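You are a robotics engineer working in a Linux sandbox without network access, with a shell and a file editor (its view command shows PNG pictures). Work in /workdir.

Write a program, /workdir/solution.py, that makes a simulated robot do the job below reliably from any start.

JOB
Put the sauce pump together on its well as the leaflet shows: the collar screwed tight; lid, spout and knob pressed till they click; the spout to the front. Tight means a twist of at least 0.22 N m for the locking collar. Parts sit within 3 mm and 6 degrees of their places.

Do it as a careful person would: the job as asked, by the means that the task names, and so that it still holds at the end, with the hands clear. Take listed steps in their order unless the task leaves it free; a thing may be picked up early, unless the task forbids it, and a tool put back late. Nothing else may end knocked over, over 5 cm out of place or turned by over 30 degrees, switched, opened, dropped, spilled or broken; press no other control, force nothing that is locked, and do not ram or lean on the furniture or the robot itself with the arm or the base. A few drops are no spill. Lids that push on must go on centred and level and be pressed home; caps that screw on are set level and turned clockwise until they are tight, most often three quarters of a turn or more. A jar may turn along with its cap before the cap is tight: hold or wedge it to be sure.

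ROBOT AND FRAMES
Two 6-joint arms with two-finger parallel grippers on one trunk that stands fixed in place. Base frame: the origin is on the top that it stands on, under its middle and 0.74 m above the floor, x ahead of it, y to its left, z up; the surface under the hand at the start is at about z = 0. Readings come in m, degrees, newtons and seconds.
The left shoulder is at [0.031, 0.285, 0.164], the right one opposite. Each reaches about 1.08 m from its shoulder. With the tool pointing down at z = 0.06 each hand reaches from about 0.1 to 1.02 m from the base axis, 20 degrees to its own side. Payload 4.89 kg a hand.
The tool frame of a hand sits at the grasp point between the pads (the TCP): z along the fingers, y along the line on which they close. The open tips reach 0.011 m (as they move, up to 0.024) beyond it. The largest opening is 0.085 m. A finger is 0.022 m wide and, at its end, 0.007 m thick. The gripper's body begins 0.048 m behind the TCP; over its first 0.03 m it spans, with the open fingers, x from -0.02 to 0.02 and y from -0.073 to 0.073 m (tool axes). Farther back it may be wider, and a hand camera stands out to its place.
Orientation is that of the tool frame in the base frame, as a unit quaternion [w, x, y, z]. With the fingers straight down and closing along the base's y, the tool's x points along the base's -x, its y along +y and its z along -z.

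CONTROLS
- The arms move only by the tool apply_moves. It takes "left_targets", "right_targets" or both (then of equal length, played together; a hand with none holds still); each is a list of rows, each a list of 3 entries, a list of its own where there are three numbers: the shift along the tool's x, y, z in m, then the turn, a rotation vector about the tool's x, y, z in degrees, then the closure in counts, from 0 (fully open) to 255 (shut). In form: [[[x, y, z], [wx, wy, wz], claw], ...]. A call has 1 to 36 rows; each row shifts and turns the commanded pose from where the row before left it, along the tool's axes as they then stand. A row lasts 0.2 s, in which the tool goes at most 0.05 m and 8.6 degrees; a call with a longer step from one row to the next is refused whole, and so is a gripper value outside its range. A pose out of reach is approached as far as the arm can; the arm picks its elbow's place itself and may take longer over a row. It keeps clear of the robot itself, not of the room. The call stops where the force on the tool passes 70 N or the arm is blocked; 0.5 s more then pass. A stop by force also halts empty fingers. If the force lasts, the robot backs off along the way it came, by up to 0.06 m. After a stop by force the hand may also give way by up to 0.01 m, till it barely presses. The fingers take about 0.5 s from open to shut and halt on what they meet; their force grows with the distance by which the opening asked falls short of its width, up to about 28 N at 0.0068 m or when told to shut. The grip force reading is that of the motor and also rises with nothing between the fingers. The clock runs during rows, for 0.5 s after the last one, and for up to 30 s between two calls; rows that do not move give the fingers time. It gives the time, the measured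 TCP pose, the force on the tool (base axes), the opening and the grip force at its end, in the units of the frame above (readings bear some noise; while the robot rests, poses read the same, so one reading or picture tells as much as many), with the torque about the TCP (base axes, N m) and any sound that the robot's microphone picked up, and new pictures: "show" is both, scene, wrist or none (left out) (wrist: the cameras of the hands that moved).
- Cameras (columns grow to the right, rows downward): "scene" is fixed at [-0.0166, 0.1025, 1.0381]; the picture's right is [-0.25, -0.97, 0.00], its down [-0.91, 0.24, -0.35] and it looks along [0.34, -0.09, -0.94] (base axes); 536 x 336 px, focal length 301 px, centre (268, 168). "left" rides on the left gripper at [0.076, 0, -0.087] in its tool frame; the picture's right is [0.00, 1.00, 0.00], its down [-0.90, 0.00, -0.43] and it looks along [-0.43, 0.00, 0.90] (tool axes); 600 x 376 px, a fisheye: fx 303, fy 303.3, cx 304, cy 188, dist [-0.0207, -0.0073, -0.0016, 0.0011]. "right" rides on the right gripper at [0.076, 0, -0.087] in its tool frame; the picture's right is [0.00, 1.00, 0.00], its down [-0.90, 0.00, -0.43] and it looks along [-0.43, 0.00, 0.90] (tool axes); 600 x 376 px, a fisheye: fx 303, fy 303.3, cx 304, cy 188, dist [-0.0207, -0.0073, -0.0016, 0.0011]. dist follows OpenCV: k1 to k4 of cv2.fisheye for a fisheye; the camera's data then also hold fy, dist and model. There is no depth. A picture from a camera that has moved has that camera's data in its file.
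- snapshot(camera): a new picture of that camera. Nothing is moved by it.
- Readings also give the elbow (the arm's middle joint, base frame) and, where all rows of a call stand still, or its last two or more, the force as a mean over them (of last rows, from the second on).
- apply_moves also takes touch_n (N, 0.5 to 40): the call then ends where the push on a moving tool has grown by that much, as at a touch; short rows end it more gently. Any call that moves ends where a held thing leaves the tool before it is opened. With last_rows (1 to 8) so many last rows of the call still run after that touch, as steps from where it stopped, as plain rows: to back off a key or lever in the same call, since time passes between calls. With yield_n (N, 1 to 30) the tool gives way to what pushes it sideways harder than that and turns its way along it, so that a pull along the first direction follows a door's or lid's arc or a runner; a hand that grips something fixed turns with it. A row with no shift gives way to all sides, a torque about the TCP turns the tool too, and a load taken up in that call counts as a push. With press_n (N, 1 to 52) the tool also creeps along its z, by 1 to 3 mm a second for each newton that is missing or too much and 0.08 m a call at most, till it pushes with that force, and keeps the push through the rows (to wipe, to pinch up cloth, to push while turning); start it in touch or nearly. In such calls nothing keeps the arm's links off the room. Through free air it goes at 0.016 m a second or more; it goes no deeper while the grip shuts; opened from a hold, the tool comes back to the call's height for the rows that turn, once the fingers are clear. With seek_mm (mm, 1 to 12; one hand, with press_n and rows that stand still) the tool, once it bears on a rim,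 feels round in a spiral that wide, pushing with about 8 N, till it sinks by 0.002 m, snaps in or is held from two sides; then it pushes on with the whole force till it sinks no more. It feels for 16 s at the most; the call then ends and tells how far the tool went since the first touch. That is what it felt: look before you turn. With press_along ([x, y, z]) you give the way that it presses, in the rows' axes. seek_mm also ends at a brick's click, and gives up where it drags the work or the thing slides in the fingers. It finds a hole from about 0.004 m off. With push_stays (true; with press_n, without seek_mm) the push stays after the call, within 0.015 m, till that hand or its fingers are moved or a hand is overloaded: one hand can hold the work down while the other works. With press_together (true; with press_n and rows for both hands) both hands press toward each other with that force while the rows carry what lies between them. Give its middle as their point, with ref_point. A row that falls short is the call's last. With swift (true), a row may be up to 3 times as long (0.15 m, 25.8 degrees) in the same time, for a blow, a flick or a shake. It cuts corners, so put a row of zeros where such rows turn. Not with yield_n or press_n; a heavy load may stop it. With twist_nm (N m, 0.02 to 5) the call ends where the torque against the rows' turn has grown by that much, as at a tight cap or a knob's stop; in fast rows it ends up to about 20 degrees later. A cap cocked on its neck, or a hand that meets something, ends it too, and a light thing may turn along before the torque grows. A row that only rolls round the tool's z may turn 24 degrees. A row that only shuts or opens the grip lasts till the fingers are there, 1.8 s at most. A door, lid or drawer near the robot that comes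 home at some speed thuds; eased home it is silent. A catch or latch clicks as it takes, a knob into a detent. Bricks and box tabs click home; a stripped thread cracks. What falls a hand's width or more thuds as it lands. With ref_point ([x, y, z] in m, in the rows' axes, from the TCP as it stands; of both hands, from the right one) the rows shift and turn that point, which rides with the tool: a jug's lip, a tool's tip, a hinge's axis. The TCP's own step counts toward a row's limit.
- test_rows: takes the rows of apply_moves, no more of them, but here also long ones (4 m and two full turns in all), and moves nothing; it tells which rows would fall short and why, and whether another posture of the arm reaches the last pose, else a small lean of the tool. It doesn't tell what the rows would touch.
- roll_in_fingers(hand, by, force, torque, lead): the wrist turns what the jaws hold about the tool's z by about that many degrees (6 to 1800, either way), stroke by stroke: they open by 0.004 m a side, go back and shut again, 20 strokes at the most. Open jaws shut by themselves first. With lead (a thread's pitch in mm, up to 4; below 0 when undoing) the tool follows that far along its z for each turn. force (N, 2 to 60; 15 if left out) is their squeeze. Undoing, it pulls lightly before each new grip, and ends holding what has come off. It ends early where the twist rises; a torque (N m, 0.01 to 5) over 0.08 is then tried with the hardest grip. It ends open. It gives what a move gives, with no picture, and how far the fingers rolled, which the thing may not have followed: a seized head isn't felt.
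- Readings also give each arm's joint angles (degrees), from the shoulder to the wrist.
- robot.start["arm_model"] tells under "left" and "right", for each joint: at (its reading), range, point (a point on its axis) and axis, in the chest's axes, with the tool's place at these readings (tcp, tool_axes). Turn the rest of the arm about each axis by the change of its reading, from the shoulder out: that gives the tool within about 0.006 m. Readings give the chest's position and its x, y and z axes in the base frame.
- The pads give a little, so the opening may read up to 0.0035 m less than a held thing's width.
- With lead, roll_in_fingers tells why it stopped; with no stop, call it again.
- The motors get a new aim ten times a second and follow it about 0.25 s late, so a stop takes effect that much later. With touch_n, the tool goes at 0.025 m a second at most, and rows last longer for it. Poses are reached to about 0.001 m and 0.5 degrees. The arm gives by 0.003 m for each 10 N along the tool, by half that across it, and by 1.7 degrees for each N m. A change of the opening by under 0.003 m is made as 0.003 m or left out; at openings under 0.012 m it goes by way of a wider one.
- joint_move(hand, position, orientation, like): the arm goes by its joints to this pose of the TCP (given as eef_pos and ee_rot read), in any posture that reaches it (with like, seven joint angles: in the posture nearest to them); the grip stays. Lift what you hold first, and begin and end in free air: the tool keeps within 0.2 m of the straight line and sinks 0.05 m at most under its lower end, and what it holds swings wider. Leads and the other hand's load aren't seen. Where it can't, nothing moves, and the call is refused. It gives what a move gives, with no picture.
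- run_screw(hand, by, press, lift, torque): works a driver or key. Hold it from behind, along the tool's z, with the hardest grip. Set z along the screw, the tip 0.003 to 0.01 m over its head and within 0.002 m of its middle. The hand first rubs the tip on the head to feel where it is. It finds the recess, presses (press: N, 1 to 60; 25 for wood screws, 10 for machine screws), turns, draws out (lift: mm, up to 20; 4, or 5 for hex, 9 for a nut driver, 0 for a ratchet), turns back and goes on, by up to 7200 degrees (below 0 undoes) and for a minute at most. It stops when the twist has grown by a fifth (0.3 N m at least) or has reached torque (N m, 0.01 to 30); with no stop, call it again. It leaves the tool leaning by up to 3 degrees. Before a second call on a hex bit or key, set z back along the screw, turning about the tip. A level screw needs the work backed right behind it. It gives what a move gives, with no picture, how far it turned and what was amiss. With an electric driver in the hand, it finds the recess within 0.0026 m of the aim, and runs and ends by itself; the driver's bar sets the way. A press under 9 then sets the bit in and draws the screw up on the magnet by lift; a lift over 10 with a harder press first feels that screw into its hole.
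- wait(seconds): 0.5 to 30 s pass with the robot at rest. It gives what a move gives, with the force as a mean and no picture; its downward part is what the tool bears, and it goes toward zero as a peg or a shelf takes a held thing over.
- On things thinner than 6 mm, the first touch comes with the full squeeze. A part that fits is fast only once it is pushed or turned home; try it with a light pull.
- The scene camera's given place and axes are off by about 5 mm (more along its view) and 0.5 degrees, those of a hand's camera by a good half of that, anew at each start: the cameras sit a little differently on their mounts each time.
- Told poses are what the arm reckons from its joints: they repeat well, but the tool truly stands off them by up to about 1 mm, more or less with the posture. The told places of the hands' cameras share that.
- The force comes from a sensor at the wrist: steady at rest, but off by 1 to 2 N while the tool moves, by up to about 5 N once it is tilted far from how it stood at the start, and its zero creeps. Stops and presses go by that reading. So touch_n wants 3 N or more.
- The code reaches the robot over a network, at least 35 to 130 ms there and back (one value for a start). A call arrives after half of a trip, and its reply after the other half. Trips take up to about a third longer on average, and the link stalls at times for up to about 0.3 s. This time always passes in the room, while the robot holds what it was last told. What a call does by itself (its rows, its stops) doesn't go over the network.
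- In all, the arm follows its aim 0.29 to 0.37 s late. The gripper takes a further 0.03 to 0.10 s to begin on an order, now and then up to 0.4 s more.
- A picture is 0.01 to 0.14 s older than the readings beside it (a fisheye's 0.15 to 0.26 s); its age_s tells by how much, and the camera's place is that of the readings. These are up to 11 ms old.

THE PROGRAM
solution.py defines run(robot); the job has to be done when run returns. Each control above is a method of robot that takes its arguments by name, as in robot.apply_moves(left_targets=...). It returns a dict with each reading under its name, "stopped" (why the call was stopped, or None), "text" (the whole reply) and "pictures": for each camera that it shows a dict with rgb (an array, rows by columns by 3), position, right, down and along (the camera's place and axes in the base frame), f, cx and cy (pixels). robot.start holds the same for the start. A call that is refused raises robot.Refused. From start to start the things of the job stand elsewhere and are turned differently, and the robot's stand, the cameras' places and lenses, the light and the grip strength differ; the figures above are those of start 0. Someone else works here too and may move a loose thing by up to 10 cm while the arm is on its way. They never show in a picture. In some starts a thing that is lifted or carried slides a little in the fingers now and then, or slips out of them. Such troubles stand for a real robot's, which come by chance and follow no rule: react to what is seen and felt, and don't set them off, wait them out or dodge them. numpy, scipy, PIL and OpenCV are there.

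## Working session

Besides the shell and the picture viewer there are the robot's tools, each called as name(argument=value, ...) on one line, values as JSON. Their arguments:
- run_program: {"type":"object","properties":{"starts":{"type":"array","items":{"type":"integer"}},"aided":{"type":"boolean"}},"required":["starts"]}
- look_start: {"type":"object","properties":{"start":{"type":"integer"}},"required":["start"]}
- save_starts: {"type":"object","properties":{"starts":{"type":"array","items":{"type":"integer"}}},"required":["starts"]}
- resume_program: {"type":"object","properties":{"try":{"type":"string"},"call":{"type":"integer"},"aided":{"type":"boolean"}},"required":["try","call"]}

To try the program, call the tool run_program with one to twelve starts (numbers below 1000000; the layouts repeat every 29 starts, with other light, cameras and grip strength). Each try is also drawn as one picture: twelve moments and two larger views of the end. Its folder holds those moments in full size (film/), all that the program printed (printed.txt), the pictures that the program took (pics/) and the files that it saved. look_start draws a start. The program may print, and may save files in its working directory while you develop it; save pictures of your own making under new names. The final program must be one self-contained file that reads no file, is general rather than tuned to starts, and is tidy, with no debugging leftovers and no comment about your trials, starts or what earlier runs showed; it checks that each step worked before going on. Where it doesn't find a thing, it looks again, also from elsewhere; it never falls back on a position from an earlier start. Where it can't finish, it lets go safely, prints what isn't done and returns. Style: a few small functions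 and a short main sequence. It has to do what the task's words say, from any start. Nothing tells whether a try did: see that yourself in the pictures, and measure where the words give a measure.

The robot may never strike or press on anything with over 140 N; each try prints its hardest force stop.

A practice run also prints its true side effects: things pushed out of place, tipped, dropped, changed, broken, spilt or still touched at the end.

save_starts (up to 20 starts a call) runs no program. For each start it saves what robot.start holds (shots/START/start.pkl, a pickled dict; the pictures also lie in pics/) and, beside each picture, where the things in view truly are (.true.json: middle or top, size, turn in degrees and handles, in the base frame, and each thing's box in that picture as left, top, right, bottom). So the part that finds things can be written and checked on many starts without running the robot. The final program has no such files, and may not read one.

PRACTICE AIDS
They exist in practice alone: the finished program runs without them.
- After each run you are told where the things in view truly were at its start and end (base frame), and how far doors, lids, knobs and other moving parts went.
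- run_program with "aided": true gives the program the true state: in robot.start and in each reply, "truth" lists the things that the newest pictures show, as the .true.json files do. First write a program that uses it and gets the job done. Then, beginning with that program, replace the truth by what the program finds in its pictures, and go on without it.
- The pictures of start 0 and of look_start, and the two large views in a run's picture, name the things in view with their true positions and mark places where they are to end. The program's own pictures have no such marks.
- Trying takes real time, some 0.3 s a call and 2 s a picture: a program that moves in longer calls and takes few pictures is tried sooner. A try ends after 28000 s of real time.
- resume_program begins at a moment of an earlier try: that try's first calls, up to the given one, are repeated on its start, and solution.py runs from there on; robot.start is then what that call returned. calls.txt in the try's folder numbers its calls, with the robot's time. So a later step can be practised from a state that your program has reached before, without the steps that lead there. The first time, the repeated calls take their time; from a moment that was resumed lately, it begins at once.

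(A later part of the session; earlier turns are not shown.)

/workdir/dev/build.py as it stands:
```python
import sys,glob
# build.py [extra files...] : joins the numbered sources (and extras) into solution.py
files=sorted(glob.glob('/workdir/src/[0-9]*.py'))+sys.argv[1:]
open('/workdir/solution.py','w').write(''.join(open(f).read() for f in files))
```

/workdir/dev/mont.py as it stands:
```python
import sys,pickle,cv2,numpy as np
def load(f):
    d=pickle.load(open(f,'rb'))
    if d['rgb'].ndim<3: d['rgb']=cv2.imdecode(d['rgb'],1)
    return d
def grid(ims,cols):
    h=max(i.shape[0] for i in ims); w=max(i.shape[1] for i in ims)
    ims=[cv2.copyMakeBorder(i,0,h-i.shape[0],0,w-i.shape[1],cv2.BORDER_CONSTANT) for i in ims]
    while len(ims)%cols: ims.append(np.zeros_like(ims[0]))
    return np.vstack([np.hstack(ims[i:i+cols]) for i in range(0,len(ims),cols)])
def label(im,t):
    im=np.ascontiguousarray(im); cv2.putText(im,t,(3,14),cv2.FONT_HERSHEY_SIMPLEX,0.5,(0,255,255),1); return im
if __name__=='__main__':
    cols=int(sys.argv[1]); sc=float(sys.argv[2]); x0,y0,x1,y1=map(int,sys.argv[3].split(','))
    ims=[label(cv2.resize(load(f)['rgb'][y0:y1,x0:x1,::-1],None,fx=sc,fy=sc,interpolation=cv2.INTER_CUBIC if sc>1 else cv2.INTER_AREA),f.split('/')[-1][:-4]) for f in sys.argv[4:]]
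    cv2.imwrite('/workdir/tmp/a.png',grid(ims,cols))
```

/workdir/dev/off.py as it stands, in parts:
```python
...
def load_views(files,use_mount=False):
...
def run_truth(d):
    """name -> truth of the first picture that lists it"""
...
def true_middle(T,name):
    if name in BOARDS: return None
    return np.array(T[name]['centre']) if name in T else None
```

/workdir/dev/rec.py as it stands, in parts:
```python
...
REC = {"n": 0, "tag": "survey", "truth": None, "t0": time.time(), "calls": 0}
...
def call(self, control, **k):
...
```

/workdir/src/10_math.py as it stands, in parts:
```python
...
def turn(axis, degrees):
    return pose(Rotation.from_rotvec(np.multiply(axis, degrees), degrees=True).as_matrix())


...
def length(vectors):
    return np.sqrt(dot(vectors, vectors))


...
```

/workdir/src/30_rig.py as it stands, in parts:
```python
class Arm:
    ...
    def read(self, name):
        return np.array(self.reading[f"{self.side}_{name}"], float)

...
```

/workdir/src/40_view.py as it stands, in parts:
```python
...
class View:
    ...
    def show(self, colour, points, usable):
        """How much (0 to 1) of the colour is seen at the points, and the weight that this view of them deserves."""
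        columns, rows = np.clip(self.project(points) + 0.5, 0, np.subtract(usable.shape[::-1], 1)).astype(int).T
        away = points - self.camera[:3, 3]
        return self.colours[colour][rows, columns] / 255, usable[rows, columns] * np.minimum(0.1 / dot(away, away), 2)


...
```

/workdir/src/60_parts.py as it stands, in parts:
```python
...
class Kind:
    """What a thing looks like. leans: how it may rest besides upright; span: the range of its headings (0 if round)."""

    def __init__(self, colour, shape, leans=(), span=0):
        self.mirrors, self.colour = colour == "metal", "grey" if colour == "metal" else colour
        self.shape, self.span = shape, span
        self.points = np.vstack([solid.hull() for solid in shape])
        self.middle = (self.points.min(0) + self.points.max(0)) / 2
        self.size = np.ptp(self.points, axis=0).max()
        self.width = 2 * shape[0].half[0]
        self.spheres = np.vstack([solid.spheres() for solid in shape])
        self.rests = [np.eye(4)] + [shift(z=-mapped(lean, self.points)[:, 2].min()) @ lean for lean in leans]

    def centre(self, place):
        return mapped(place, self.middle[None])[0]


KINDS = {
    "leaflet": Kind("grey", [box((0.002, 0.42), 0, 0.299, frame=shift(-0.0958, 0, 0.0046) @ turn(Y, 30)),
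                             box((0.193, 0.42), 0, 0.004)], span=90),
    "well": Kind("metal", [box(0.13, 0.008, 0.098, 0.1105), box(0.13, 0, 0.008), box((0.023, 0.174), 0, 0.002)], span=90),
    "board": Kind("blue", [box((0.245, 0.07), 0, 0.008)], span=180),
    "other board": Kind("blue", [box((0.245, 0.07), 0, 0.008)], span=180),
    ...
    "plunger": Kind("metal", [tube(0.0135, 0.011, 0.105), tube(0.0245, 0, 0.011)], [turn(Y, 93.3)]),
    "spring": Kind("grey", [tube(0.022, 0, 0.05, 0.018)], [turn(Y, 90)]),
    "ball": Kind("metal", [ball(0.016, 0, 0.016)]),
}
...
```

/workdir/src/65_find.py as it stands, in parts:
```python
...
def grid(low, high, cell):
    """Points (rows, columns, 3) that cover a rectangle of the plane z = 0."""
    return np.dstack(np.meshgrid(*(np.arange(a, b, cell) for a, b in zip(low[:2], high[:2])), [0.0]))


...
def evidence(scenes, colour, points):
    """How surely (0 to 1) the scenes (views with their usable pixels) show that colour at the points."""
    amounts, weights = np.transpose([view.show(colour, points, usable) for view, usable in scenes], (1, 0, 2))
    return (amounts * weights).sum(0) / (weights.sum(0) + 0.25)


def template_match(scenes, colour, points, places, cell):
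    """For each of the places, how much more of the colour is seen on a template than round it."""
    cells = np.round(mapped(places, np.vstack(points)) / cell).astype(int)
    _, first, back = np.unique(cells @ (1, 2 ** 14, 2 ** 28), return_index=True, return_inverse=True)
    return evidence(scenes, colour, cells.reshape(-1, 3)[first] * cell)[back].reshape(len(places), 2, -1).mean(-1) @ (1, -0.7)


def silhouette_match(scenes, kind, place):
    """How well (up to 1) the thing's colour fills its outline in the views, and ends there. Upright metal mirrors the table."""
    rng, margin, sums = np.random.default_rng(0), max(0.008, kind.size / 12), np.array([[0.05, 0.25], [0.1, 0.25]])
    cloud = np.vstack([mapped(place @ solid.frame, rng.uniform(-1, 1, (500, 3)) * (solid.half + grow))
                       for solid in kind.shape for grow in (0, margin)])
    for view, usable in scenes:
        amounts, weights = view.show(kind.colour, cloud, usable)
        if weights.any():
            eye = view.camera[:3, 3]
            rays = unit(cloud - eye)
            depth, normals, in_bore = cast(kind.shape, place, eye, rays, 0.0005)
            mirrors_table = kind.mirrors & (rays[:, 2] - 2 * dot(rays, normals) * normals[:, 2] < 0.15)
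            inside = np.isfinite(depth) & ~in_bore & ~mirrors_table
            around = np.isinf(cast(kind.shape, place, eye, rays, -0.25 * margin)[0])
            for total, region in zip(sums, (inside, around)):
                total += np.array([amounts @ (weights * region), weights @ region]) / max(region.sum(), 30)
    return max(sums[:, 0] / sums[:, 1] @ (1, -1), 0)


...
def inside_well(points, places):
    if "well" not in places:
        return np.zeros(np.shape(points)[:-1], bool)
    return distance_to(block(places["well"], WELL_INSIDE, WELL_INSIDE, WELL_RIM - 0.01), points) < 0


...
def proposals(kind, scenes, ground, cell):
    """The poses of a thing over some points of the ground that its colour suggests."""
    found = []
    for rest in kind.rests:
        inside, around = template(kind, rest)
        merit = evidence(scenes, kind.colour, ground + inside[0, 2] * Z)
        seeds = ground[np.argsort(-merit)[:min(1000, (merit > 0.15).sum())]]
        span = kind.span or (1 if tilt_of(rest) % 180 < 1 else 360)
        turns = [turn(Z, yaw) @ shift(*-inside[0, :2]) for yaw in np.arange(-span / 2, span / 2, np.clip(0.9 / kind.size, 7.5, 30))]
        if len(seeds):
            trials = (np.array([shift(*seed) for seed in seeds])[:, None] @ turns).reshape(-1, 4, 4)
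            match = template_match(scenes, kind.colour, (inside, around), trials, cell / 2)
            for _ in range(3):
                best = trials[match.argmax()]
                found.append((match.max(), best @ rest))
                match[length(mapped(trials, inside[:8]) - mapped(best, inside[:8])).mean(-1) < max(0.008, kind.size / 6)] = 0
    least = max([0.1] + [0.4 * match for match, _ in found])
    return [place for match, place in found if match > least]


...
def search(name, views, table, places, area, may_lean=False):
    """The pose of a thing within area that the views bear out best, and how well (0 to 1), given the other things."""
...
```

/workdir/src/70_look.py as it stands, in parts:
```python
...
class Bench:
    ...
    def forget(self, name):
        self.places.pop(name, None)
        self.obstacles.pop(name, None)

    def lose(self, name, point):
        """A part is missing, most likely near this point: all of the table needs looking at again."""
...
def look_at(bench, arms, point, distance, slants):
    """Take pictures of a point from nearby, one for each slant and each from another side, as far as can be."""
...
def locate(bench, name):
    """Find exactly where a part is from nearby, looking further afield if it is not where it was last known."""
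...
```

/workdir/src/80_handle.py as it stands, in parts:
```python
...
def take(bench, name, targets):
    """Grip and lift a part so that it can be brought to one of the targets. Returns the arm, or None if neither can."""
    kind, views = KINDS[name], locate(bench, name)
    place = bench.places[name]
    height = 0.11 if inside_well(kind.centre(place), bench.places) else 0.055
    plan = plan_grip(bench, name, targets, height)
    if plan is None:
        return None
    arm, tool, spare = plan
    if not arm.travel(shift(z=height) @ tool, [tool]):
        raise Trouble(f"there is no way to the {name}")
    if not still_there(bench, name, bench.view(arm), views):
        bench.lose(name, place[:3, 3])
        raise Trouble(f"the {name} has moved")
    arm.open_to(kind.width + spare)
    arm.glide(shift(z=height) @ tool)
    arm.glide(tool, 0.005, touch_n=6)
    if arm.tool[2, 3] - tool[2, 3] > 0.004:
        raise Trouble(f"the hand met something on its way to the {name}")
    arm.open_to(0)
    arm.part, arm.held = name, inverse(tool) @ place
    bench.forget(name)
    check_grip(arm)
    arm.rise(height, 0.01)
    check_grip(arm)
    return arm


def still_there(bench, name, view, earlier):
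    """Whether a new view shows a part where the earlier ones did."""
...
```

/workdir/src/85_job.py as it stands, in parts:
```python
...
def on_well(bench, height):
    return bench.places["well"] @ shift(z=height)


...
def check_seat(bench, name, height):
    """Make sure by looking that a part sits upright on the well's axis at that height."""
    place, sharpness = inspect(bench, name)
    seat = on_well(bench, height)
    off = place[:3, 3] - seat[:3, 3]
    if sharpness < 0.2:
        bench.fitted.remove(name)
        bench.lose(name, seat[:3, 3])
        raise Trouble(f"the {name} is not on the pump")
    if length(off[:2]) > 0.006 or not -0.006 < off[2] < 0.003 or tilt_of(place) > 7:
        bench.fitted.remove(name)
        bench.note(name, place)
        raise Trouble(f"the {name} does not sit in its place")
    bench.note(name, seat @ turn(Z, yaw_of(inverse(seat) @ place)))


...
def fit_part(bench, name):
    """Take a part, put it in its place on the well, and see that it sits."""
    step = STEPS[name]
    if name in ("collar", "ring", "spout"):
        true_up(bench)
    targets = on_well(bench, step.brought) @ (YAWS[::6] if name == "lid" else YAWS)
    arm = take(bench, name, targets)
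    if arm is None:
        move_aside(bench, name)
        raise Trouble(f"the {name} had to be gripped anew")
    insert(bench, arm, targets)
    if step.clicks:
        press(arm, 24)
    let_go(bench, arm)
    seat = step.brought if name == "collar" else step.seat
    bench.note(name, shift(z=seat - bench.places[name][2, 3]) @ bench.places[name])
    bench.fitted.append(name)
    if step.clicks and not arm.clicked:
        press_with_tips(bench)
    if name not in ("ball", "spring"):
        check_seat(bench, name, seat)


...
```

```bash
cd /workdir && python3 - <<'EOF'
p='src/85_job.py'; s=open(p).read()
s=s.replace("        bench.fitted.remove(name)\n","")
s=s.replace('''    if name in ("collar", "ring", "spout"):
''','''    if name in ("collar", "ring", "spout") and name not in bench.fitted:
''')
open(p,'w').write(s)
p='src/70_look.py'; s=open(p).read()
s=s.replace('''        self.obstacles.pop(name, None)
''','''        self.obstacles.pop(name, None)
        self.fitted = [other for other in self.fitted if other != name]
''')
open(p,'w').write(s)
p='src/80_handle.py'; s=open(p).read()
s=s.replace('''    kind, views = KINDS[name], locate(bench, name)
    place = bench.places[name]
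    height = 0.11 if inside_well(kind.centre(place), bench.places) else 0.055
''','''    views = [] if name in bench.fitted else locate(bench, name)
    kind, place = KINDS[name], bench.places[name]
    height = 0.11 if name in bench.fitted or inside_well(kind.centre(place), bench.places) else 0.055
''').replace("    if not still_there(","    if views and not still_there(")
open(p,'w').write(s)
p='src/60_parts.py'; s=open(p).read()
s=s.replace('''    """What a thing looks like. leans: how it may rest besides upright; span: the range of its headings (0 if round)."""

    def __init__(self, colour, shape, leans=(), span=0):
''','''    """What a thing looks like. leans: how it may rest besides upright; span: the range of its headings (0 if round);
    cover: how much of its outline it fills."""

    def __init__(self, colour, shape, leans=(), span=0, cover=1.0):
''').replace("self.shape, self.span = shape, span","self.shape, self.span, self.cover = shape, span, cover")
s=s.replace('''0.018)], [turn(Y, 90)]),
    "ball"''','''0.018)], [turn(Y, 90)], cover=0.7),
    "ball"''')
open(p,'w').write(s)
p='src/65_find.py'; s=open(p).read()
s=s.replace("    return max(sums[:, 0] / sums[:, 1] @ (1, -1), 0)","    return np.clip(sums[:, 0] / sums[:, 1] @ (1, -1) / kind.cover, 0, 1)")
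open(p,'w').write(s)
EOF
cat > tmp/peek.py <<'EOF'

_fp2 = fit_part
def fit_part(bench, name):
    _fp2(bench, name)
    if name in ("barrel", "ball", "spring"):
        REC["tag"] = "peek_" + name
        look_at(bench, bench.arms, on_well(bench, 0.1)[:3, 3], 0.2, (0,))
EOF
cat dev/t15.py | head -40; cat dev/all15.sh
```

```text
exec(open('/workdir/dev/off.py').read())
want=sys.argv[1:]
for d in SURVEYS:
    if want and d.split('start')[1] not in want: continue
    T=run_truth(d); V=load_views(sorted(glob.glob(d+'/v*.pkl')))
    cells=grid((-.2,-1.1),(.9,1.1),.02).reshape(-1,3)
    ok=cells[evidence([(v,v.free) for v in V],'beige',cells)>.6]
    table=np.percentile(ok[:,:2],(.5,99.5),axis=0); print(d,len(V),table.ravel())
    P={}
    for n in KINDS:
        LOG.clear(); t=time.time(); best=search(n,V,table,P,table); t=time.time()-t
        tm=true_middle(T,n); s=''; seen=[]
        for sc,p,e in sorted(LOG,key=lambda r:-r[0]):
            if len(seen)>1 or any(length(mapped(p,KINDS[n].points)-q).mean()<.008 or (n not in("spout","leaflet") and abs(p[2,2]-z)<.1 and length(mapped(p,KINDS[n].points).mean(0)-q.mean(0))<.008) for q,z in seen): continue
            seen.append((mapped(p,KINDS[n].points),p[2,2]))
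            err=1000*length(KINDS[n].centre(p)-tm) if tm is not None else -1
            s+=f' | {sc:.2f} ({sc*sc/max(e,1e-6):.2f},{e:.2f}) err {err:.0f} t{tilt_of(p):.0f}'
        print(f'  {n:11s} {t:.1f}s',s)
        if best[1]>.25: P[n]=best[0]
    pickle.dump((P,table),open('/workdir/tmp/found%s.pkl'%d.split('start')[1],'wb'))
export OMP_NUM_THREADS=1 OPENBLAS_NUM_THREADS=1; cd /workdir
python3 dev/t15.py 0 1 2 3 4 5 6 7 8 9 10 11 > tmp/o1.txt &  python3 dev/t15.py 12 13 14 16 19 20 21 23 24 25 26 27 > tmp/o2.txt; wait; cat tmp/o1.txt tmp/o2.txt | python3 dev/sum.py
```

```bash
cd /workdir && cat > dev/t43.py <<'EOF'
exec(open('/workdir/dev/off.py').read())
import resource
for d in sys.argv[1:]:
    T=run_truth(d); fs=sorted(glob.glob(d+'/v*_survey.pkl') or glob.glob(d+'/v*.pkl'))
    for n in (6,len(fs)):
        V=load_views(fs[:n],True)
        cells=grid((-.2,-1.1),(.9,1.1),.02).reshape(-1,3)
        ok=cells[evidence([(v,v.free) for v in V],'beige',cells)>.6]
        table=np.percentile(ok[:,:2],(.5,99.5),axis=0); P={}; out=''; t=time.time()
        for k in KINDS:
            p,sc=search(k,V,table,P,table); tm=true_middle(T,k)
            err=-1 if tm is None else 999 if p is None else 1000*length(KINDS[k].centre(p)-tm)
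            if sc>.25: P[k]=p
            if err>10 or sc<.4 or k=='spring': out+=f' {k}:{sc:.2f}/{err:.0f}'
        print(d.split('/')[-1],n,f'{time.time()-t:.0f}s',resource.getrusage(0).ru_maxrss//1024,'MB',out,flush=True)
EOF
export OMP_NUM_THREADS=1 OPENBLAS_NUM_THREADS=1
(python3 dev/t43.py runs/032_start{1,2,3,5,6,7,8,9,10,11,12,13} > tmp/o1.txt & python3 dev/t43.py $(ls -d runs/02[12]_start{4,14,16,19,20,21,23,24,25,26,27} runs/007_start{0,24} 2>/dev/null) > tmp/o2.txt; wait; cat tmp/o1.txt tmp/o2.txt)
```

```text
032_start1 6 14s 464 MB  spring:0.40/3 ball:0.33/3
032_start1 18 27s 822 MB  spring:0.50/1 ball:0.37/3
032_start2 6 12s 822 MB  spring:0.52/10 ball:0.15/99
032_start2 18 27s 854 MB  spring:0.65/1
032_start3 6 13s 854 MB  spring:0.58/2
032_start3 18 29s 854 MB  spring:0.67/2
032_start5 6 13s 854 MB  spring:0.56/4
032_start5 18 29s 857 MB  plunger:0.40/8 spring:0.60/1
032_start6 6 14s 857 MB  spring:0.68/2 ball:0.31/2
032_start6 18 28s 858 MB  plunger:0.38/9 spring:0.67/2
032_start7 6 14s 858 MB  spring:0.38/2
032_start7 18 28s 884 MB  spring:0.64/1
032_start8 6 14s 884 MB  barrel:0.30/263 spout:0.34/202 spring:0.24/153 ball:0.37/5
032_start8 18 28s 884 MB  spring:0.67/1
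032_start9 6 14s 884 MB  spring:0.45/3
032_start9 18 27s 884 MB  spring:0.41/9
032_start10 6 14s 884 MB  collar:0.38/11 spout:0.37/12 spring:0.43/6 ball:0.37/9
032_start10 18 30s 888 MB  spring:0.61/1
032_start11 6 13s 888 MB  spring:0.45/4
032_start11 18 26s 888 MB  spring:0.58/2
032_start12 6 14s 888 MB  barrel:0.39/5 spout:0.35/6 spring:0.58/5
032_start12 18 28s 888 MB  spring:0.60/1
032_start13 6 14s 888 MB  spring:0.61/1
032_start13 18 29s 888 MB  spring:0.66/1
007_start0 6 15s 492 MB  spring:0.61/3 ball:0.13/89
007_start0 6 15s 529 MB  spring:0.61/3 ball:0.13/89
007_start24 6 14s 529 MB  plunger:0.37/2 spring:0.54/3 ball:0.35/5
007_start24 7 16s 585 MB  plunger:0.37/2 spring:0.54/3 ball:0.35/5
021_start4 6 16s 612 MB  leaflet:0.18/34 plunger:0.35/374 spring:0.30/426
021_start4 7 16s 612 MB  plunger:0.36/2 spring:0.53/4
022_start14 6 17s 612 MB  plunger:0.32/180 spring:0.19/397
022_start14 7 18s 612 MB  spring:0.62/1
022_start16 6 10s 612 MB  leaflet:0.13/105 other board:0.00/-1 lid:0.33/359 knob:0.00/999 barrel:0.23/458 spout:0.22/398 spring:0.66/5 ball:0.33/9
022_start16 2 10s 612 MB  leaflet:0.13/105 other board:0.00/-1 lid:0.33/359 knob:0.00/999 barrel:0.23/458 spout:0.22/398 spring:0.66/5 ball:0.33/9
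022_start19 6 15s 612 MB  spring:0.69/1
022_start19 7 15s 612 MB  spring:0.69/1
022_start20 6 0s 612 MB  leaflet:0.00/999 well:0.00/-1 board:0.00/-1 other board:0.00/-1 lid:0.00/999 knob:0.00/999 ring:0.00/999 collar:0.00/999 barrel:0.00/999 spout:0.00/999 plunger:0.00/999 spring:0.00/999 ball:0.16/736
022_start20 1 0s 612 MB  leaflet:0.00/999 well:0.00/-1 board:0.00/-1 other board:0.00/-1 lid:0.00/999 knob:0.00/999 ring:0.00/999 collar:0.00/999 barrel:0.00/999 spout:0.00/999 plunger:0.00/999 spring:0.00/999 ball:0.16/736
022_start21 6 16s 612 MB  spring:0.49/4 ball:0.26/178
022_start21 7 17s 612 MB  spring:0.45/4 ball:0.26/178
022_start23 6 5s 612 MB  barrel:0.16/448 spout:0.17/19 plunger:0.36/2 spring:0.16/437
022_start23 2 5s 612 MB  barrel:0.16/448 spout:0.17/19 plunger:0.36/2 spring:0.16/437
022_start25 6 14s 612 MB  spring:0.48/4
022_start25 7 16s 612 MB  spring:0.51/5
022_start26 6 14s 612 MB  spring:0.38/5 ball:0.27/4
022_start26 7 18s 635 MB  leaflet:0.36/59 spring:0.30/48 ball:0.22/343
022_start27 6 8s 635 MB  knob:0.00/999 barrel:0.44/54 spout:0.22/359 spring:0.48/1
022_start27 4 8s 635 MB  knob:0.00/999 barrel:0.44/54 spout:0.22/359 spring:0.48/1
```

```bash
cd /workdir && python3 - <<'EOF'
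p='src/65_find.py'; s=open(p).read()
s=s.replace('''    amounts, weights = np.transpose([view.show(colour, points, usable) for view, usable in scenes], (1, 0, 2))
    return (amounts * weights).sum(0) / (weights.sum(0) + 0.25)
''','''    seen, total = np.zeros(len(points)), 0.25
    for view, usable in scenes:
        amounts, weights = view.show(colour, points, usable)
        seen, total = seen + amounts * weights, total + weights
    return seen / total
''')
s=s.replace('''            match = template_match(scenes, kind.colour, (inside, around), trials, cell / 2)
''','''            match = np.concatenate([template_match(scenes, kind.colour, (inside, around), trials[first:first + 6000], cell / 2)
                                    for first in range(0, len(trials), 6000)])
''')
s=s.replace('''            seeds = ground[np.argsort(-merit)''','''XX''')
s=s.replace("seeds = ground[np.argsort(-merit)[:min(1000, (merit > 0.15).sum())]]","seeds = ground[np.sort(np.argsort(-merit)[:min(1000, (merit > 0.15).sum())])]")
open(p,'w').write(s)
EOF
export OMP_NUM_THREADS=1 OPENBLAS_NUM_THREADS=1
python3 dev/t43.py runs/032_start{1,9}; python3 -c "
import resource,numpy,cv2,scipy.ndimage,scipy.spatial.transform; print(resource.getrusage(0).ru_maxrss//1024)"
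```

```text
032_start1 6 14s 214 MB  spring:0.40/3 ball:0.33/3
032_start1 18 29s 347 MB  spring:0.50/1 ball:0.37/3
032_start9 6 14s 347 MB  spring:0.45/3
032_start9 18 30s 347 MB  spring:0.41/9
77
```

```bash
cd /workdir
python3 dev/build.py dev/rec.py tmp/peek.py && python3 -c "import ast;ast.parse(open('solution.py').read())"
```

```text
(no output)
```

run_program(starts=[2,4,10,14,15,16,17,18,20], aided=true)

```text
start 2: the program ran to its end; ended at 239 s after 65 calls; force stops 0; side effects: none; picture: runs/035_start2/film.png
truly, at the start (base frame, m): pump barrel middle [0.346, 0.234, 0.048], turned -63.0 degrees; pump spring middle [0.145, 0.043, 0.025], turned -172.0 degrees; pump plunger middle [0.251, 0.311, 0.061], turned -119.0 degrees; portion ring middle [0.401, -0.083, 0.008], turned 84.0 degrees; well lid middle [0.404, -0.212, 0.017], turned -93.0 degrees; locking collar middle [0.423, -0.358, 0.013], turned -21.0 degrees; spout head middle [0.078, -0.203, 0.01], turned -106.0 degrees; pump knob middle [0.259, -0.111, 0.013], turned -177.0 degrees; leaflet middle [0.6, 0.065, 0.133], turned -89.0 degrees
truly, at the end (base frame, m): pump barrel middle [0.346, 0.234, 0.048], turned -63.0 degrees; valve ball middle [0.335, 0.039, 0.016], turned 29.0 degrees; pump spring middle [0.145, 0.043, 0.025], turned -172.0 degrees; pump plunger middle [0.251, 0.311, 0.061], turned -119.0 degrees; portion ring middle [0.401, -0.083, 0.008], turned 84.0 degrees; well lid middle [0.404, -0.212, 0.017], turned -93.0 degrees; locking collar middle [0.423, -0.358, 0.013], turned -21.0 degrees; spout head middle [0.078, -0.203, 0.01], turned -106.0 degrees; pump knob middle [0.259, -0.111, 0.013], turned -177.0 degrees; drying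 board middle [0.207, 0.232, 0.012], turned -119.0 degrees; leaflet middle [0.6, 0.065, 0.133], turned -89.0 degrees; drying board middle [0.253, -0.26, 0.011], turned -90.0 degrees
T#38 neither hand can take the ball
T#43 neither hand can take the ball
T#48 neither hand can take the ball
T#53 neither hand can take the ball
T#65 neither hand can take the ball
Not done: neither hand can take the ball. Still to fit: lid, barrel, ball, spring, plunger, collar, ring, spout, knob.

start 4: the program ran to its end; ended at 1052 s after 423 calls; force stops 0; side effects: none; picture: runs/035_start4/film.png
truly, at the start (base frame, m): pump barrel middle [0.345, 0.282, 0.048], turned 33.0 degrees; pump spring middle [0.107, -0.027, 0.025], turned -179.0 degrees; pump plunger middle [0.245, 0.299, 0.061], turned -84.0 degrees; portion ring middle [0.341, -0.384, 0.008], turned 102.0 degrees; well lid middle [0.439, -0.271, 0.017], turned -91.0 degrees; locking collar middle [0.422, 0.0, 0.013], turned -65.0 degrees; spout head middle [0.142, -0.167, 0.01], turned 54.0 degrees; pump knob middle [0.354, -0.464, 0.013], turned -158.0 degrees; leaflet middle [0.621, -0.097, 0.133], turned -91.0 degrees; drying board middle [0.253, -0.31, 0.011], turned -90.0 degrees
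truly, at the end (base frame, m): pump plunger middle [0.308, -0.05, 0.151], turned 177.0 degrees; portion ring middle [0.308, -0.05, 0.147], turned 165.0 degrees; well lid middle [0.308, -0.05, 0.109], turned -90.0 degrees; locking collar middle [0.308, -0.05, 0.127], turned -93.0 degrees; spout head middle [0.265, -0.049, 0.209], turned -91.0 degrees; pump knob middle [0.307, -0.05, 0.235], turned 156.0 degrees; leaflet middle [0.621, -0.097, 0.133], turned -91.0 degrees; drying board middle [0.253, -0.31, 0.011], turned -90.0 degrees; drying board middle [0.254, 0.209, 0.012], turned -84.0 degrees
The pump is put together.

start 10: the program ran to its end; ended at 1178 s after 454 calls; force stops 0; side effects: none; picture: runs/035_start10/film.png
truly, at the start (base frame, m): pump barrel middle [0.314, 0.237, 0.048], turned -143.0 degrees; valve ball middle [0.416, 0.178, 0.008], turned -11.0 degrees; pump spring middle [0.115, 0.198, 0.025], turned -92.0 degrees; pump plunger middle [0.236, 0.481, 0.061], turned -97.0 degrees; portion ring middle [0.303, -0.05, 0.008], turned 158.0 degrees; well lid middle [0.384, -0.164, 0.017], turned -167.0 degrees; locking collar middle [0.114, 0.086, 0.013], turned 18.0 degrees; spout head middle [0.101, -0.249, 0.01], turned -94.0 degrees; pump knob middle [0.154, -0.007, 0.013], turned 99.0 degrees; leaflet middle [0.526, 0.197, 0.133], turned -101.0 degrees; drying board middle [0.203, -0.16, 0.011], turned -90.0 degrees
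truly, at the end (base frame, m): pump plunger middle [0.258, 0.1, 0.151], turned -110.0 degrees; portion ring middle [0.258, 0.1, 0.147], turned 174.0 degrees; well lid middle [0.258, 0.1, 0.109], turned -90.0 degrees; locking collar middle [0.258, 0.1, 0.127], turned -7.0 degrees; spout head middle [0.215, 0.1, 0.209], turned -89.0 degrees; pump knob middle [0.258, 0.1, 0.235], turned 98.0 degrees; leaflet middle [0.526, 0.197, 0.133], turned -101.0 degrees; drying board middle [0.225, 0.391, 0.012], turned -97.0 degrees; drying board middle [0.203, -0.16, 0.011], turned -90.0 degrees
The pump is put together.

start 14: the program ran to its end; ended at 562 s after 98 calls; force stops 0; side effects: pump barrel is still touched; picture: runs/035_start14/film.png
truly, at the start (base frame, m): pump barrel middle [0.084, 0.206, 0.048], turned 106.0 degrees; valve ball middle [0.162, 0.088, 0.008], turned -4.0 degrees; pump spring middle [0.432, 0.194, 0.025], turned -151.0 degrees; pump plunger middle [0.356, 0.358, 0.061], turned -97.0 degrees; portion ring middle [0.45, -0.008, 0.008], turned -2.0 degrees; well lid middle [0.392, -0.184, 0.017], turned 75.0 degrees; locking collar middle [0.254, -0.072, 0.018], turned 140.0 degrees; spout head middle [0.385, -0.376, 0.01], turned 131.0 degrees; pump knob middle [0.07, -0.085, 0.013], turned -25.0 degrees; leaflet middle [0.602, -0.03, 0.133], turned -86.0 degrees
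truly, at the end (base frame, m): pump barrel middle [0.083, 0.207, 0.136], turned 106.0 degrees; valve ball middle [0.162, 0.088, 0.008], turned -4.0 degrees; pump spring middle [0.432, 0.194, 0.025], turned -151.0 degrees; pump plunger middle [0.356, 0.358, 0.061], turned -97.0 degrees; portion ring middle [0.45, -0.008, 0.008], turned -2.0 degrees; well lid middle [0.308, 0.05, 0.109], turned 90.0 degrees; locking collar middle [0.254, -0.072, 0.018], turned 140.0 degrees; spout head middle [0.385, -0.376, 0.01], turned 131.0 degrees; pump knob middle [0.07, -0.085, 0.013], turned -25.0 degrees; drying board middle [0.344, 0.269, 0.012], turned -97.0 degrees
T#75 neither hand can take the barrel
T#94 there is no way to bring the barrel to its place
T#95 there is no way to bring the barrel to its place
T#96 there is no way to bring the barrel to its place
T#97 there is no way to bring the barrel to its place
T#98 there is no way to bring the barrel to its place
Not done: there is no way to bring the barrel to its place. Still to fit: barrel, ball, spring, plunger, collar, ring, spout, knob.

start 15: the program ran to its end; ended at 999 s after 400 calls; force stops 0; side effects: none; picture: runs/035_start15/film.png
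truly, at the start (base frame, m): pump barrel middle [0.428, 0.119, 0.048], turned -32.0 degrees; valve ball middle [0.357, 0.381, 0.008], turned 12.0 degrees; pump spring middle [0.391, 0.185, 0.025], turned 71.0 degrees; pump plunger middle [0.221, 0.419, 0.061], turned -101.0 degrees; well lid middle [0.343, -0.116, 0.017], turned 92.0 degrees; locking collar middle [0.306, -0.309, 0.013], turned 152.0 degrees; spout head middle [0.443, -0.359, 0.01], turned -162.0 degrees; pump knob middle [0.442, 0.008, 0.013], turned -123.0 degrees; leaflet middle [0.624, 0.058, 0.133], turned -90.0 degrees
truly, at the end (base frame, m): pump plunger middle [0.307, 0.05, 0.151], turned -130.0 degrees; portion ring middle [0.308, 0.05, 0.147], turned 97.0 degrees; well lid middle [0.308, 0.05, 0.109], turned 90.0 degrees; locking collar middle [0.308, 0.05, 0.127], turned 158.0 degrees; spout head middle [0.265, 0.051, 0.209], turned -92.0 degrees; pump knob middle [0.307, 0.05, 0.235], turned -140.0 degrees; leaflet middle [0.624, 0.058, 0.133], turned -90.0 degrees; drying board middle [0.14, -0.101, 0.011], turned -97.0 degrees; drying board middle [0.204, 0.331, 0.012], turned -101.0 degrees
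The pump is put together.

start 16: the program ran to its end; ended at 2419 s after 532 calls; force stops 0; side effects: none; picture: runs/035_start16/film.png
truly, at the start (base frame, m): pump barrel middle [0.006, -0.084, 0.048], turned 180.0 degrees; valve ball middle [0.286, 0.102, 0.008], turned 169.0 degrees; pump spring middle [0.28, -0.065, 0.025], turned 94.0 degrees; pump plunger middle [0.188, 0.134, 0.061], turned -92.0 degrees; well lid middle [0.34, -0.415, 0.017], turned 171.0 degrees; locking collar middle [0.118, -0.239, 0.013], turned 93.0 degrees; spout head middle [0.323, -0.602, 0.01], turned -172.0 degrees; pump knob middle [0.139, -0.685, 0.013], turned 37.0 degrees; leaflet middle [0.548, -0.252, 0.133], turned -90.0 degrees
truly, at the end (base frame, m): pump plunger middle [0.258, -0.2, 0.151], turned -79.0 degrees; portion ring middle [0.258, -0.199, 0.147], turned -77.0 degrees; well lid middle [0.258, -0.2, 0.109], turned 180.0 degrees; locking collar middle [0.258, -0.2, 0.127], turned 99.0 degrees; spout head middle [0.215, -0.2, 0.21], turned -89.0 degrees; pump knob middle [0.139, -0.685, 0.013], turned 37.0 degrees; drying board middle [0.185, 0.044, 0.012], turned -92.0 degrees; leaflet middle [0.548, -0.252, 0.133], turned -90.0 degrees; drying board middle [0.203, -0.46, 0.011], turned -90.0 degrees
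T#387 the knob was not found
T#423 the knob was not found
T#460 the knob was not found
T#496 the knob was not found
T#532 the knob was not found
Not done: the knob was not found. Still to fit: knob.

start 17: the program ran to its end; ended at 992 s after 409 calls; force stops 0; side effects: none; picture: runs/035_start17/film.png
truly, at the start (base frame, m): pump barrel middle [0.382, 0.347, 0.048], turned -130.0 degrees; valve ball middle [0.194, 0.305, 0.008], turned -160.0 degrees; pump spring middle [0.282, 0.525, 0.025], turned 54.0 degrees; pump plunger middle [0.253, 0.454, 0.061], turned -95.0 degrees; portion ring middle [0.184, 0.149, 0.008], turned 86.0 degrees; well lid middle [0.419, -0.06, 0.017], turned -92.0 degrees; locking collar middle [0.342, -0.224, 0.013], turned -71.0 degrees; spout head middle [0.091, -0.111, 0.01], turned 118.0 degrees; pump knob middle [0.429, 0.063, 0.013], turned 121.0 degrees; leaflet middle [0.579, 0.247, 0.133], turned -92.0 degrees; drying board middle [0.253, -0.11, 0.011], turned -90.0 degrees
truly, at the end (base frame, m): pump plunger middle [0.308, 0.149, 0.151], turned -114.0 degrees; portion ring middle [0.308, 0.15, 0.147], turned 73.0 degrees; well lid middle [0.308, 0.15, 0.109], turned -90.0 degrees; locking collar middle [0.308, 0.15, 0.127], turned -51.0 degrees; spout head middle [0.265, 0.148, 0.209], turned -88.0 degrees; pump knob middle [0.307, 0.149, 0.235], turned 92.0 degrees; leaflet middle [0.579, 0.247, 0.133], turned -92.0 degrees; drying board middle [0.246, 0.365, 0.012], turned -95.0 degrees; drying board middle [0.253, -0.11, 0.011], turned -90.0 degrees
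The pump is put together.

start 18: the program ran to its end; ended at 966 s after 409 calls; force stops 0; side effects: none; picture: runs/035_start18/film.png
truly, at the start (base frame, m): pump barrel middle [0.352, 0.202, 0.048], turned -118.0 degrees; valve ball middle [0.337, 0.442, 0.008], turned 175.0 degrees; pump spring middle [0.133, 0.045, 0.025], turned -162.0 degrees; pump plunger middle [0.257, 0.408, 0.061], turned -88.0 degrees; portion ring middle [0.084, -0.063, 0.008], turned 111.0 degrees; well lid middle [0.392, -0.11, 0.017], turned -80.0 degrees; locking collar middle [0.166, -0.21, 0.013], turned 82.0 degrees; spout head middle [0.291, -0.37, 0.01], turned -109.0 degrees; pump knob middle [0.375, -0.288, 0.013], turned -73.0 degrees; leaflet middle [0.608, -0.084, 0.133], turned -86.0 degrees; drying board middle [0.253, -0.21, 0.011], turned -90.0 degrees
truly, at the end (base frame, m): pump plunger middle [0.308, 0.05, 0.151], turned -159.0 degrees; portion ring middle [0.308, 0.05, 0.147], turned 95.0 degrees; well lid middle [0.308, 0.05, 0.109], turned -90.0 degrees; locking collar middle [0.308, 0.05, 0.127], turned 98.0 degrees; spout head middle [0.265, 0.051, 0.209], turned -91.0 degrees; pump knob middle [0.308, 0.051, 0.235], turned -61.0 degrees; leaflet middle [0.608, -0.084, 0.133], turned -86.0 degrees; drying board middle [0.253, -0.21, 0.011], turned -90.0 degrees; drying board middle [0.261, 0.318, 0.012], turned -88.0 degrees
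The pump is put together.

start 20: the program ran to its end; ended at 788 s after 264 calls; force stops 0; side effects: none; picture: runs/035_start20/film.png
truly, at the start (base frame, m): pump barrel middle [0.171, 0.26, 0.048], turned 49.0 degrees; valve ball middle [0.172, 0.542, 0.008], turned 169.0 degrees; pump spring middle [0.391, 0.359, 0.025], turned -13.0 degrees; pump plunger middle [0.25, 0.608, 0.061], turned -77.0 degrees; portion ring middle [0.173, 0.194, 0.008], turned 147.0 degrees; well lid middle [0.474, 0.014, 0.017], turned 130.0 degrees; locking collar middle [0.404, -0.129, 0.013], turned 150.0 degrees; spout head middle [0.32, 0.208, 0.015], turned 16.0 degrees; pump knob middle [0.157, -0.121, 0.013], turned -27.0 degrees; leaflet middle [0.589, 0.375, 0.133], turned -96.0 degrees; drying board middle [0.27, 0.52, 0.012], turned -77.0 degrees; drying board middle [0.253, -0.01, 0.011], turned -90.0 degrees
truly, at the end (base frame, m): pump barrel middle [0.171, 0.26, 0.048], turned 49.0 degrees; valve ball middle [0.172, 0.542, 0.008], turned 169.0 degrees; pump plunger middle [0.25, 0.608, 0.061], turned -77.0 degrees; portion ring middle [0.173, 0.194, 0.008], turned 147.0 degrees; well lid middle [0.474, 0.014, 0.017], turned 130.0 degrees; locking collar middle [0.404, -0.129, 0.013], turned 150.0 degrees; spout head middle [0.319, 0.21, 0.015], turned 15.0 degrees; pump knob middle [0.157, -0.121, 0.013], turned -27.0 degrees; drying board middle [0.253, -0.01, 0.011], turned -90.0 degrees
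T#95 the spout was not found
T#115 the spout is not in the left hand
T#156 the spout is not in the left hand
T#209 the spout is not in the left hand
T#264 the spout was not found
Not done: the spout was not found. Still to fit: lid, barrel, ball, spring, plunger, collar, ring, spout, knob.
```

```bash
cd /workdir; grep -h "heard: pop\|MB" runs/035_start*/log.txt | grep "pop\|knob" | cut -c1-200; awk '/> screw_collar/,/STATE screwed/' runs/035_start15/log.txt | grep -v "  view" | cut -c7-150 | sed -n '4,70p'; for s in 4 10 15 16 17 18; do awk '/> screw_collar/,/STATE screwed/' runs/035_start$s/log.txt | grep -c "twist"; awk '/> screw_collar/,/STATE screwed/' runs/035_start$s/log.txt | grep "c 255" | tail -4 | cut -c7-120;  done
```

```text
 1701 STATE knob call 435 MB 563
 1497 STATE knob call 381 MB 399
 1482 STATE knob call 389 MB 416
 1452 STATE knob call 389 MB 405
 1561 STATE knob call 403 MB 408
  #213 r {'right': 3} c 0 tcp [307.7  50.3 225.7] F [ 0.1 -0.3  0.6] Tz -0.02 o 85.0 q6 -117.5 | 
  #214 r {'right': 3} c 64 tcp [307.7  50.3 225.6] F [ 0.2 -0.3  0.4] Tz -0.02 o 63.9 q6 -117.5 | 
  #215 r {'right': 5} c 64 tcp [307.6  50.2 225.5] F [ 0.2 -0.2  0.2] Tz -0.03 o 64.5 q6 -79.9 | 
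  #216 r {'right': 14, 'touch': 6} c 64 tcp [307.7  50.3 165.7] F [0.8 0.  1.3] Tz 0.0 o 63.9 q6 -79.9 | 
  #217 r {'right': 17, 'touch': 3} c 64 tcp [307.7  50.6 153.7] F [0.5 0.1 1.7] Tz -0.02 o 63.9 q6 -79.9 | stopped in row 15 (right hand): the f
  #218 r {'right': 3} c 64 tcp [307.8  50.7 154.9] F [0.8 0.2 0.9] Tz -0.02 o 64.5 q6 -79.9 | 
  #219 r {'right': 3} c 255 tcp [307.4  50.4 155.4] F [0.7 0.3 1. ] Tz -0.01 o 52.8 q6 -79.8 | 
  #220 r {'right': 22, 'twist': 0.3} c 255 tcp [308.2  49.7 154.2] F [ 3.5 -1.2  3. ] Tz 0.03 o 52.8 q6 80.2 | 
  #221 r {'right': 3} c 64 tcp [307.   49.9 154. ] F [ 0.8 -0.4  2.8] Tz -0.02 o 63.9 q6 80.0 | 
  #222 r {'right': 23} c 64 tcp [306.9  49.8 155.3] F [0.1 0.  0.4] Tz -0.02 o 63.9 q6 -79.8 | 
  #223 r {'right': 3} c 255 tcp [307.3  50.1 155.8] F [0.7 0.2 0.5] Tz -0.02 o 51.3 q6 -79.8 | 
  #224 r {'right': 22, 'twist': 0.3} c 255 tcp [308.   49.8 154.6] F [ 3.9 -1.3  2.8] Tz 0.02 o 51.3 q6 79.8 | 
  #225 r {'right': 3} c 64 tcp [308.   49.8 154.5] F [0.8 0.  0.4] Tz -0.01 o 63.6 q6 79.9 | 
  #226 r {'right': 22} c 64 tcp [307.4  50.2 155.1] F [0.2 0.6 0. ] Tz 0.01 o 63.6 q6 -80.0 | 
  #227 r {'right': 3} c 255 tcp [307.5  50.4 155.7] F [ 0.4  0.7 -0.1] Tz 0.0 o 52.8 q6 -80.0 | 
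  #228 r {'right': 23, 'twist': 0.3} c 255 tcp [307.9  49.9 154.5] F [ 3.1 -1.6  3.6] Tz 0.02 o 52.8 q6 80.1 | 
  #229 r {'right': 3} c 64 tcp [307.2  50.  154. ] F [0.4 0.2 1.2] Tz -0.01 o 63.9 q6 80.0 | 
  #230 r {'right': 23} c 64 tcp [307.   49.9 156. ] F [ 0.2 -0.1  0.7] Tz -0.02 o 63.9 q6 -80.1 | 
  #231 r {'right': 3} c 255 tcp [307.4  50.3 156.4] F [ 0.4 -0.3  2.7] Tz -0.03 o 52.8 q6 -80.1 | 
  #232 r {'right': 23, 'twist': 0.3} c 255 tcp [307.9  49.7 154.7] F [ 4.  -0.6  3.5] Tz 0.03 o 52.8 q6 79.9 | 
  #233 r {'right': 3} c 64 tcp [307.9  49.6 154.7] F [1.  0.2 0.6] Tz 0.0 o 63.9 q6 80.0 | 
  #234 r {'right': 23} c 64 tcp [307.2  50.1 155.3] F [ 0.  -0.1  1. ] Tz -0.02 o 63.9 q6 -80.2 | 
  #235 r {'right': 3} c 255 tcp [307.3  50.2 155.5] F [ 0.1 -0.1  0.7] Tz -0.03 o 51.3 q6 -80.2 | 
  #236 r {'right': 23, 'twist': 0.3} c 255 tcp [308.1  49.6 154.2] F [ 3.1 -1.6  2.9] Tz 0.03 o 51.3 q6 80.0 | 
  #237 r {'right': 3} c 64 tcp [308.1  49.6 154.2] F [0.  0.2 0.8] Tz -0.01 o 63.6 q6 80.1 | 
  #238 r {'right': 23} c 64 tcp [307.4  50.1 155.4] F [ 0.8 -0.3  0.4] Tz -0.02 o 63.6 q6 -79.9 | 
  #239 r {'right': 3} c 255 tcp [307.5  50.2 155.8] F [ 0.6 -0.2  0.4] Tz 0.0 o 52.8 q6 -79.9 | 
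  #240 r {'right': 22, 'twist': 0.3} c 255 tcp [307.8  49.7 154.3] F [ 2.7 -1.3  2.9] Tz 0.01 o 52.8 q6 80.2 | 
  #241 r {'right': 3} c 64 tcp [307.8  49.7 154.2] F [ 0.  -0.4  1. ] Tz -0.01 o 63.9 q6 80.3 | 
  #242 r {'right': 23} c 64 tcp [307.4  50.4 155.8] F [-0.1 -0.2  0.8] Tz 0.0 o 63.9 q6 -79.9 | 
  #243 r {'right': 3} c 255 tcp [307.5  50.5 156.1] F [0.2 0.1 0.7] Tz 0.0 o 52.8 q6 -79.9 | 
  #244 r {'right': 22, 'twist': 0.3} c 255 tcp [307.9  50.  155. ] F [0.5 0.4 1.2] Tz -0.37 o 52.5 q6 47.8 | stopped in row 18 (right hand): the
  #245 r {'right': 3} c 255 tcp [307.9  50.1 155. ] F [ 0.4 -0.2  0.8] Tz 0.56 o 52.5 q6 48.1 | 
  #246 r {'right': 3} c 64 tcp [307.9  50.1 155. ] F [ 0.2 -0.3  1. ] Tz -0.03 o 63.6 q6 49.1 | 
  #247 r {'right': 19} c 64 tcp [308.   50.1 156.2] F [0.9 0.  0.6] Tz 0.0 o 63.6 q6 -79.9 | 
  #248 r {'right': 7} c 64 tcp [307.8  50.  231.5] F [ 0.4 -0.5 -0.2] Tz -0.01 o 63.6 q6 -79.9 | 
  #249 r {'right': 3} c 0 tcp [307.8  50.  231.5] F [ 0.4 -0.5 -0.1] Tz 0.0 o 85.0 q6 -79.9 | 
> inspect on_collar
  #250 r {'right': 9} c 0 tcp [329.6  29.3 221.5] F [0.2 0.7 1.8] Tz -0.01 o 85.0 q6 -112.8 | 
  #252 l {'left_': 10} c 0 tcp [286.7  71.8 221.1] F [0.3 1.3 0.2] Tz -0.17 o 85.0 q6 -8.8 | 
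best_fit 2 [307.6  50.4 115. ] t0.0 y0 -> [308.3  50.4 113.7] t1.1 y-0 0.54 ['TRUE [308.  50. 127.] t0 y157.0 foot 0.115']
STATE screwed call 253 MB 399
7
  #261 l {'left_': 22, 'twist': 0.3} c 255 tcp [307.1 -50.8 154.2] F [-4.6 -3.7  2.1] Tz 0.03 o 52.8 q6 -80.0 | 
  #264 l {'left_': 3} c 255 tcp [308.5 -49.6 155.7] F [-0.5 -1.3 -1.4] Tz 0.0 o 52.4 q6 80.0 | 
  #265 l {'left_': 23, 'twist': 0.3} c 255 tcp [307.6 -50.7 154.5] F [-1.8 -0.6 -0.9] Tz -0.25 o 51.6 q6 -47.8 | s
  #266 l {'left_': 3} c 255 tcp [307.7 -50.7 154.5] F [-1.3 -1.1 -0.8] Tz 0.75 o 51.6 q6 -47.4 | 
7
  #298 r {'right': 3} c 255 tcp [258.2  99.8 155.8] F [ 1.4 -1.8  0.6] Tz 0.12 o 51.6 q6 55.7 | 
  #299 r {'right': 3} c 255 tcp [258.1  99.8 155.8] F [ 0.  -1.7  0.2] Tz 0.27 o 51.6 q6 57.5 | 
  #300 r {'right': 3} c 255 tcp [258.1  99.8 155.8] F [ 0.7 -1.8  1. ] Tz 0.35 o 51.6 q6 59.6 | 
  #301 r {'right': 3} c 255 tcp [258.   99.8 155.8] F [ 0.5 -2.7 -0.2] Tz 0.44 o 51.2 q6 61.4 | 
7
  #240 r {'right': 22, 'twist': 0.3} c 255 tcp [307.8  49.7 154.3] F [ 2.7 -1.3  2.9] Tz 0.01 o 52.8 q6 80.2 | 
  #243 r {'right': 3} c 255 tcp [307.5  50.5 156.1] F [0.2 0.1 0.7] Tz 0.0 o 52.8 q6 -79.9 | 
  #244 r {'right': 22, 'twist': 0.3} c 255 tcp [307.9  50.  155. ] F [0.5 0.4 1.2] Tz -0.37 o 52.5 q6 47.8 | stopp
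  #245 r {'right': 3} c 255 tcp [307.9  50.1 155. ] F [ 0.4 -0.2  0.8] Tz 0.56 o 52.5 q6 48.1 | 
7
  #249 l {'left_': 22, 'twist': 0.3} c 255 tcp [ 258.2 -199.9  155.7] F [-0.5  0.   3.6] Tz 0.04 o 52.9 q6 -79.9 |
  #252 l {'left_': 3} c 255 tcp [ 258.6 -199.9  157.1] F [-0.3 -0.4  0.6] Tz 0.0 o 51.1 q6 80.3 | 
  #253 l {'left_': 23, 'twist': 0.3} c 255 tcp [ 258.2 -200.   156.1] F [-0.1 -0.3  0.6] Tz -0.4 o 51.1 q6 -50.4 |
  #254 l {'left_': 3} c 255 tcp [ 258.2 -200.   156.1] F [-1.   0.   1.4] Tz 0.45 o 51.1 q6 -50.2 | 
7
  #250 l {'left_': 3} c 255 tcp [308.2 149.3 154.4] F [-0.1  0.1  0. ] Tz 0.15 o 51.7 q6 -48.9 | 
  #251 l {'left_': 3} c 255 tcp [308.2 149.3 154.5] F [0.1 0.4 0.1] Tz 0.27 o 51.7 q6 -50.5 | 
  #252 l {'left_': 3} c 255 tcp [308.1 149.3 154.4] F [-0.2  0.3  0.7] Tz 0.42 o 51.7 q6 -52.5 | 
  #253 l {'left_': 3} c 255 tcp [308.1 149.4 154.4] F [-0.1  0.   0.6] Tz 0.44 o 51.2 q6 -54.3 | 
8
  #251 r {'right': 3} c 255 tcp [308.8  49.7 157.3] F [-0.1 -0.1  0.6] Tz 0.27 o 52.4 q6 60.2 | 
  #254 r {'right': 3} c 255 tcp [308.5  49.7 159.2] F [-3.7 -1.   1.3] Tz 0.0 o 52.0 q6 -80.3 | 
  #255 r {'right': 23, 'twist': 0.3} c 255 tcp [308.4  49.8 159.3] F [-1.   0.7  0.5] Tz -0.26 o 51.7 q6 -79.2 | s
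  #256 r {'right': 3} c 255 tcp [308.4  49.8 159.3] F [ 0.2 -0.1  0.6] Tz 0.51 o 51.7 q6 -79.2 | 
```

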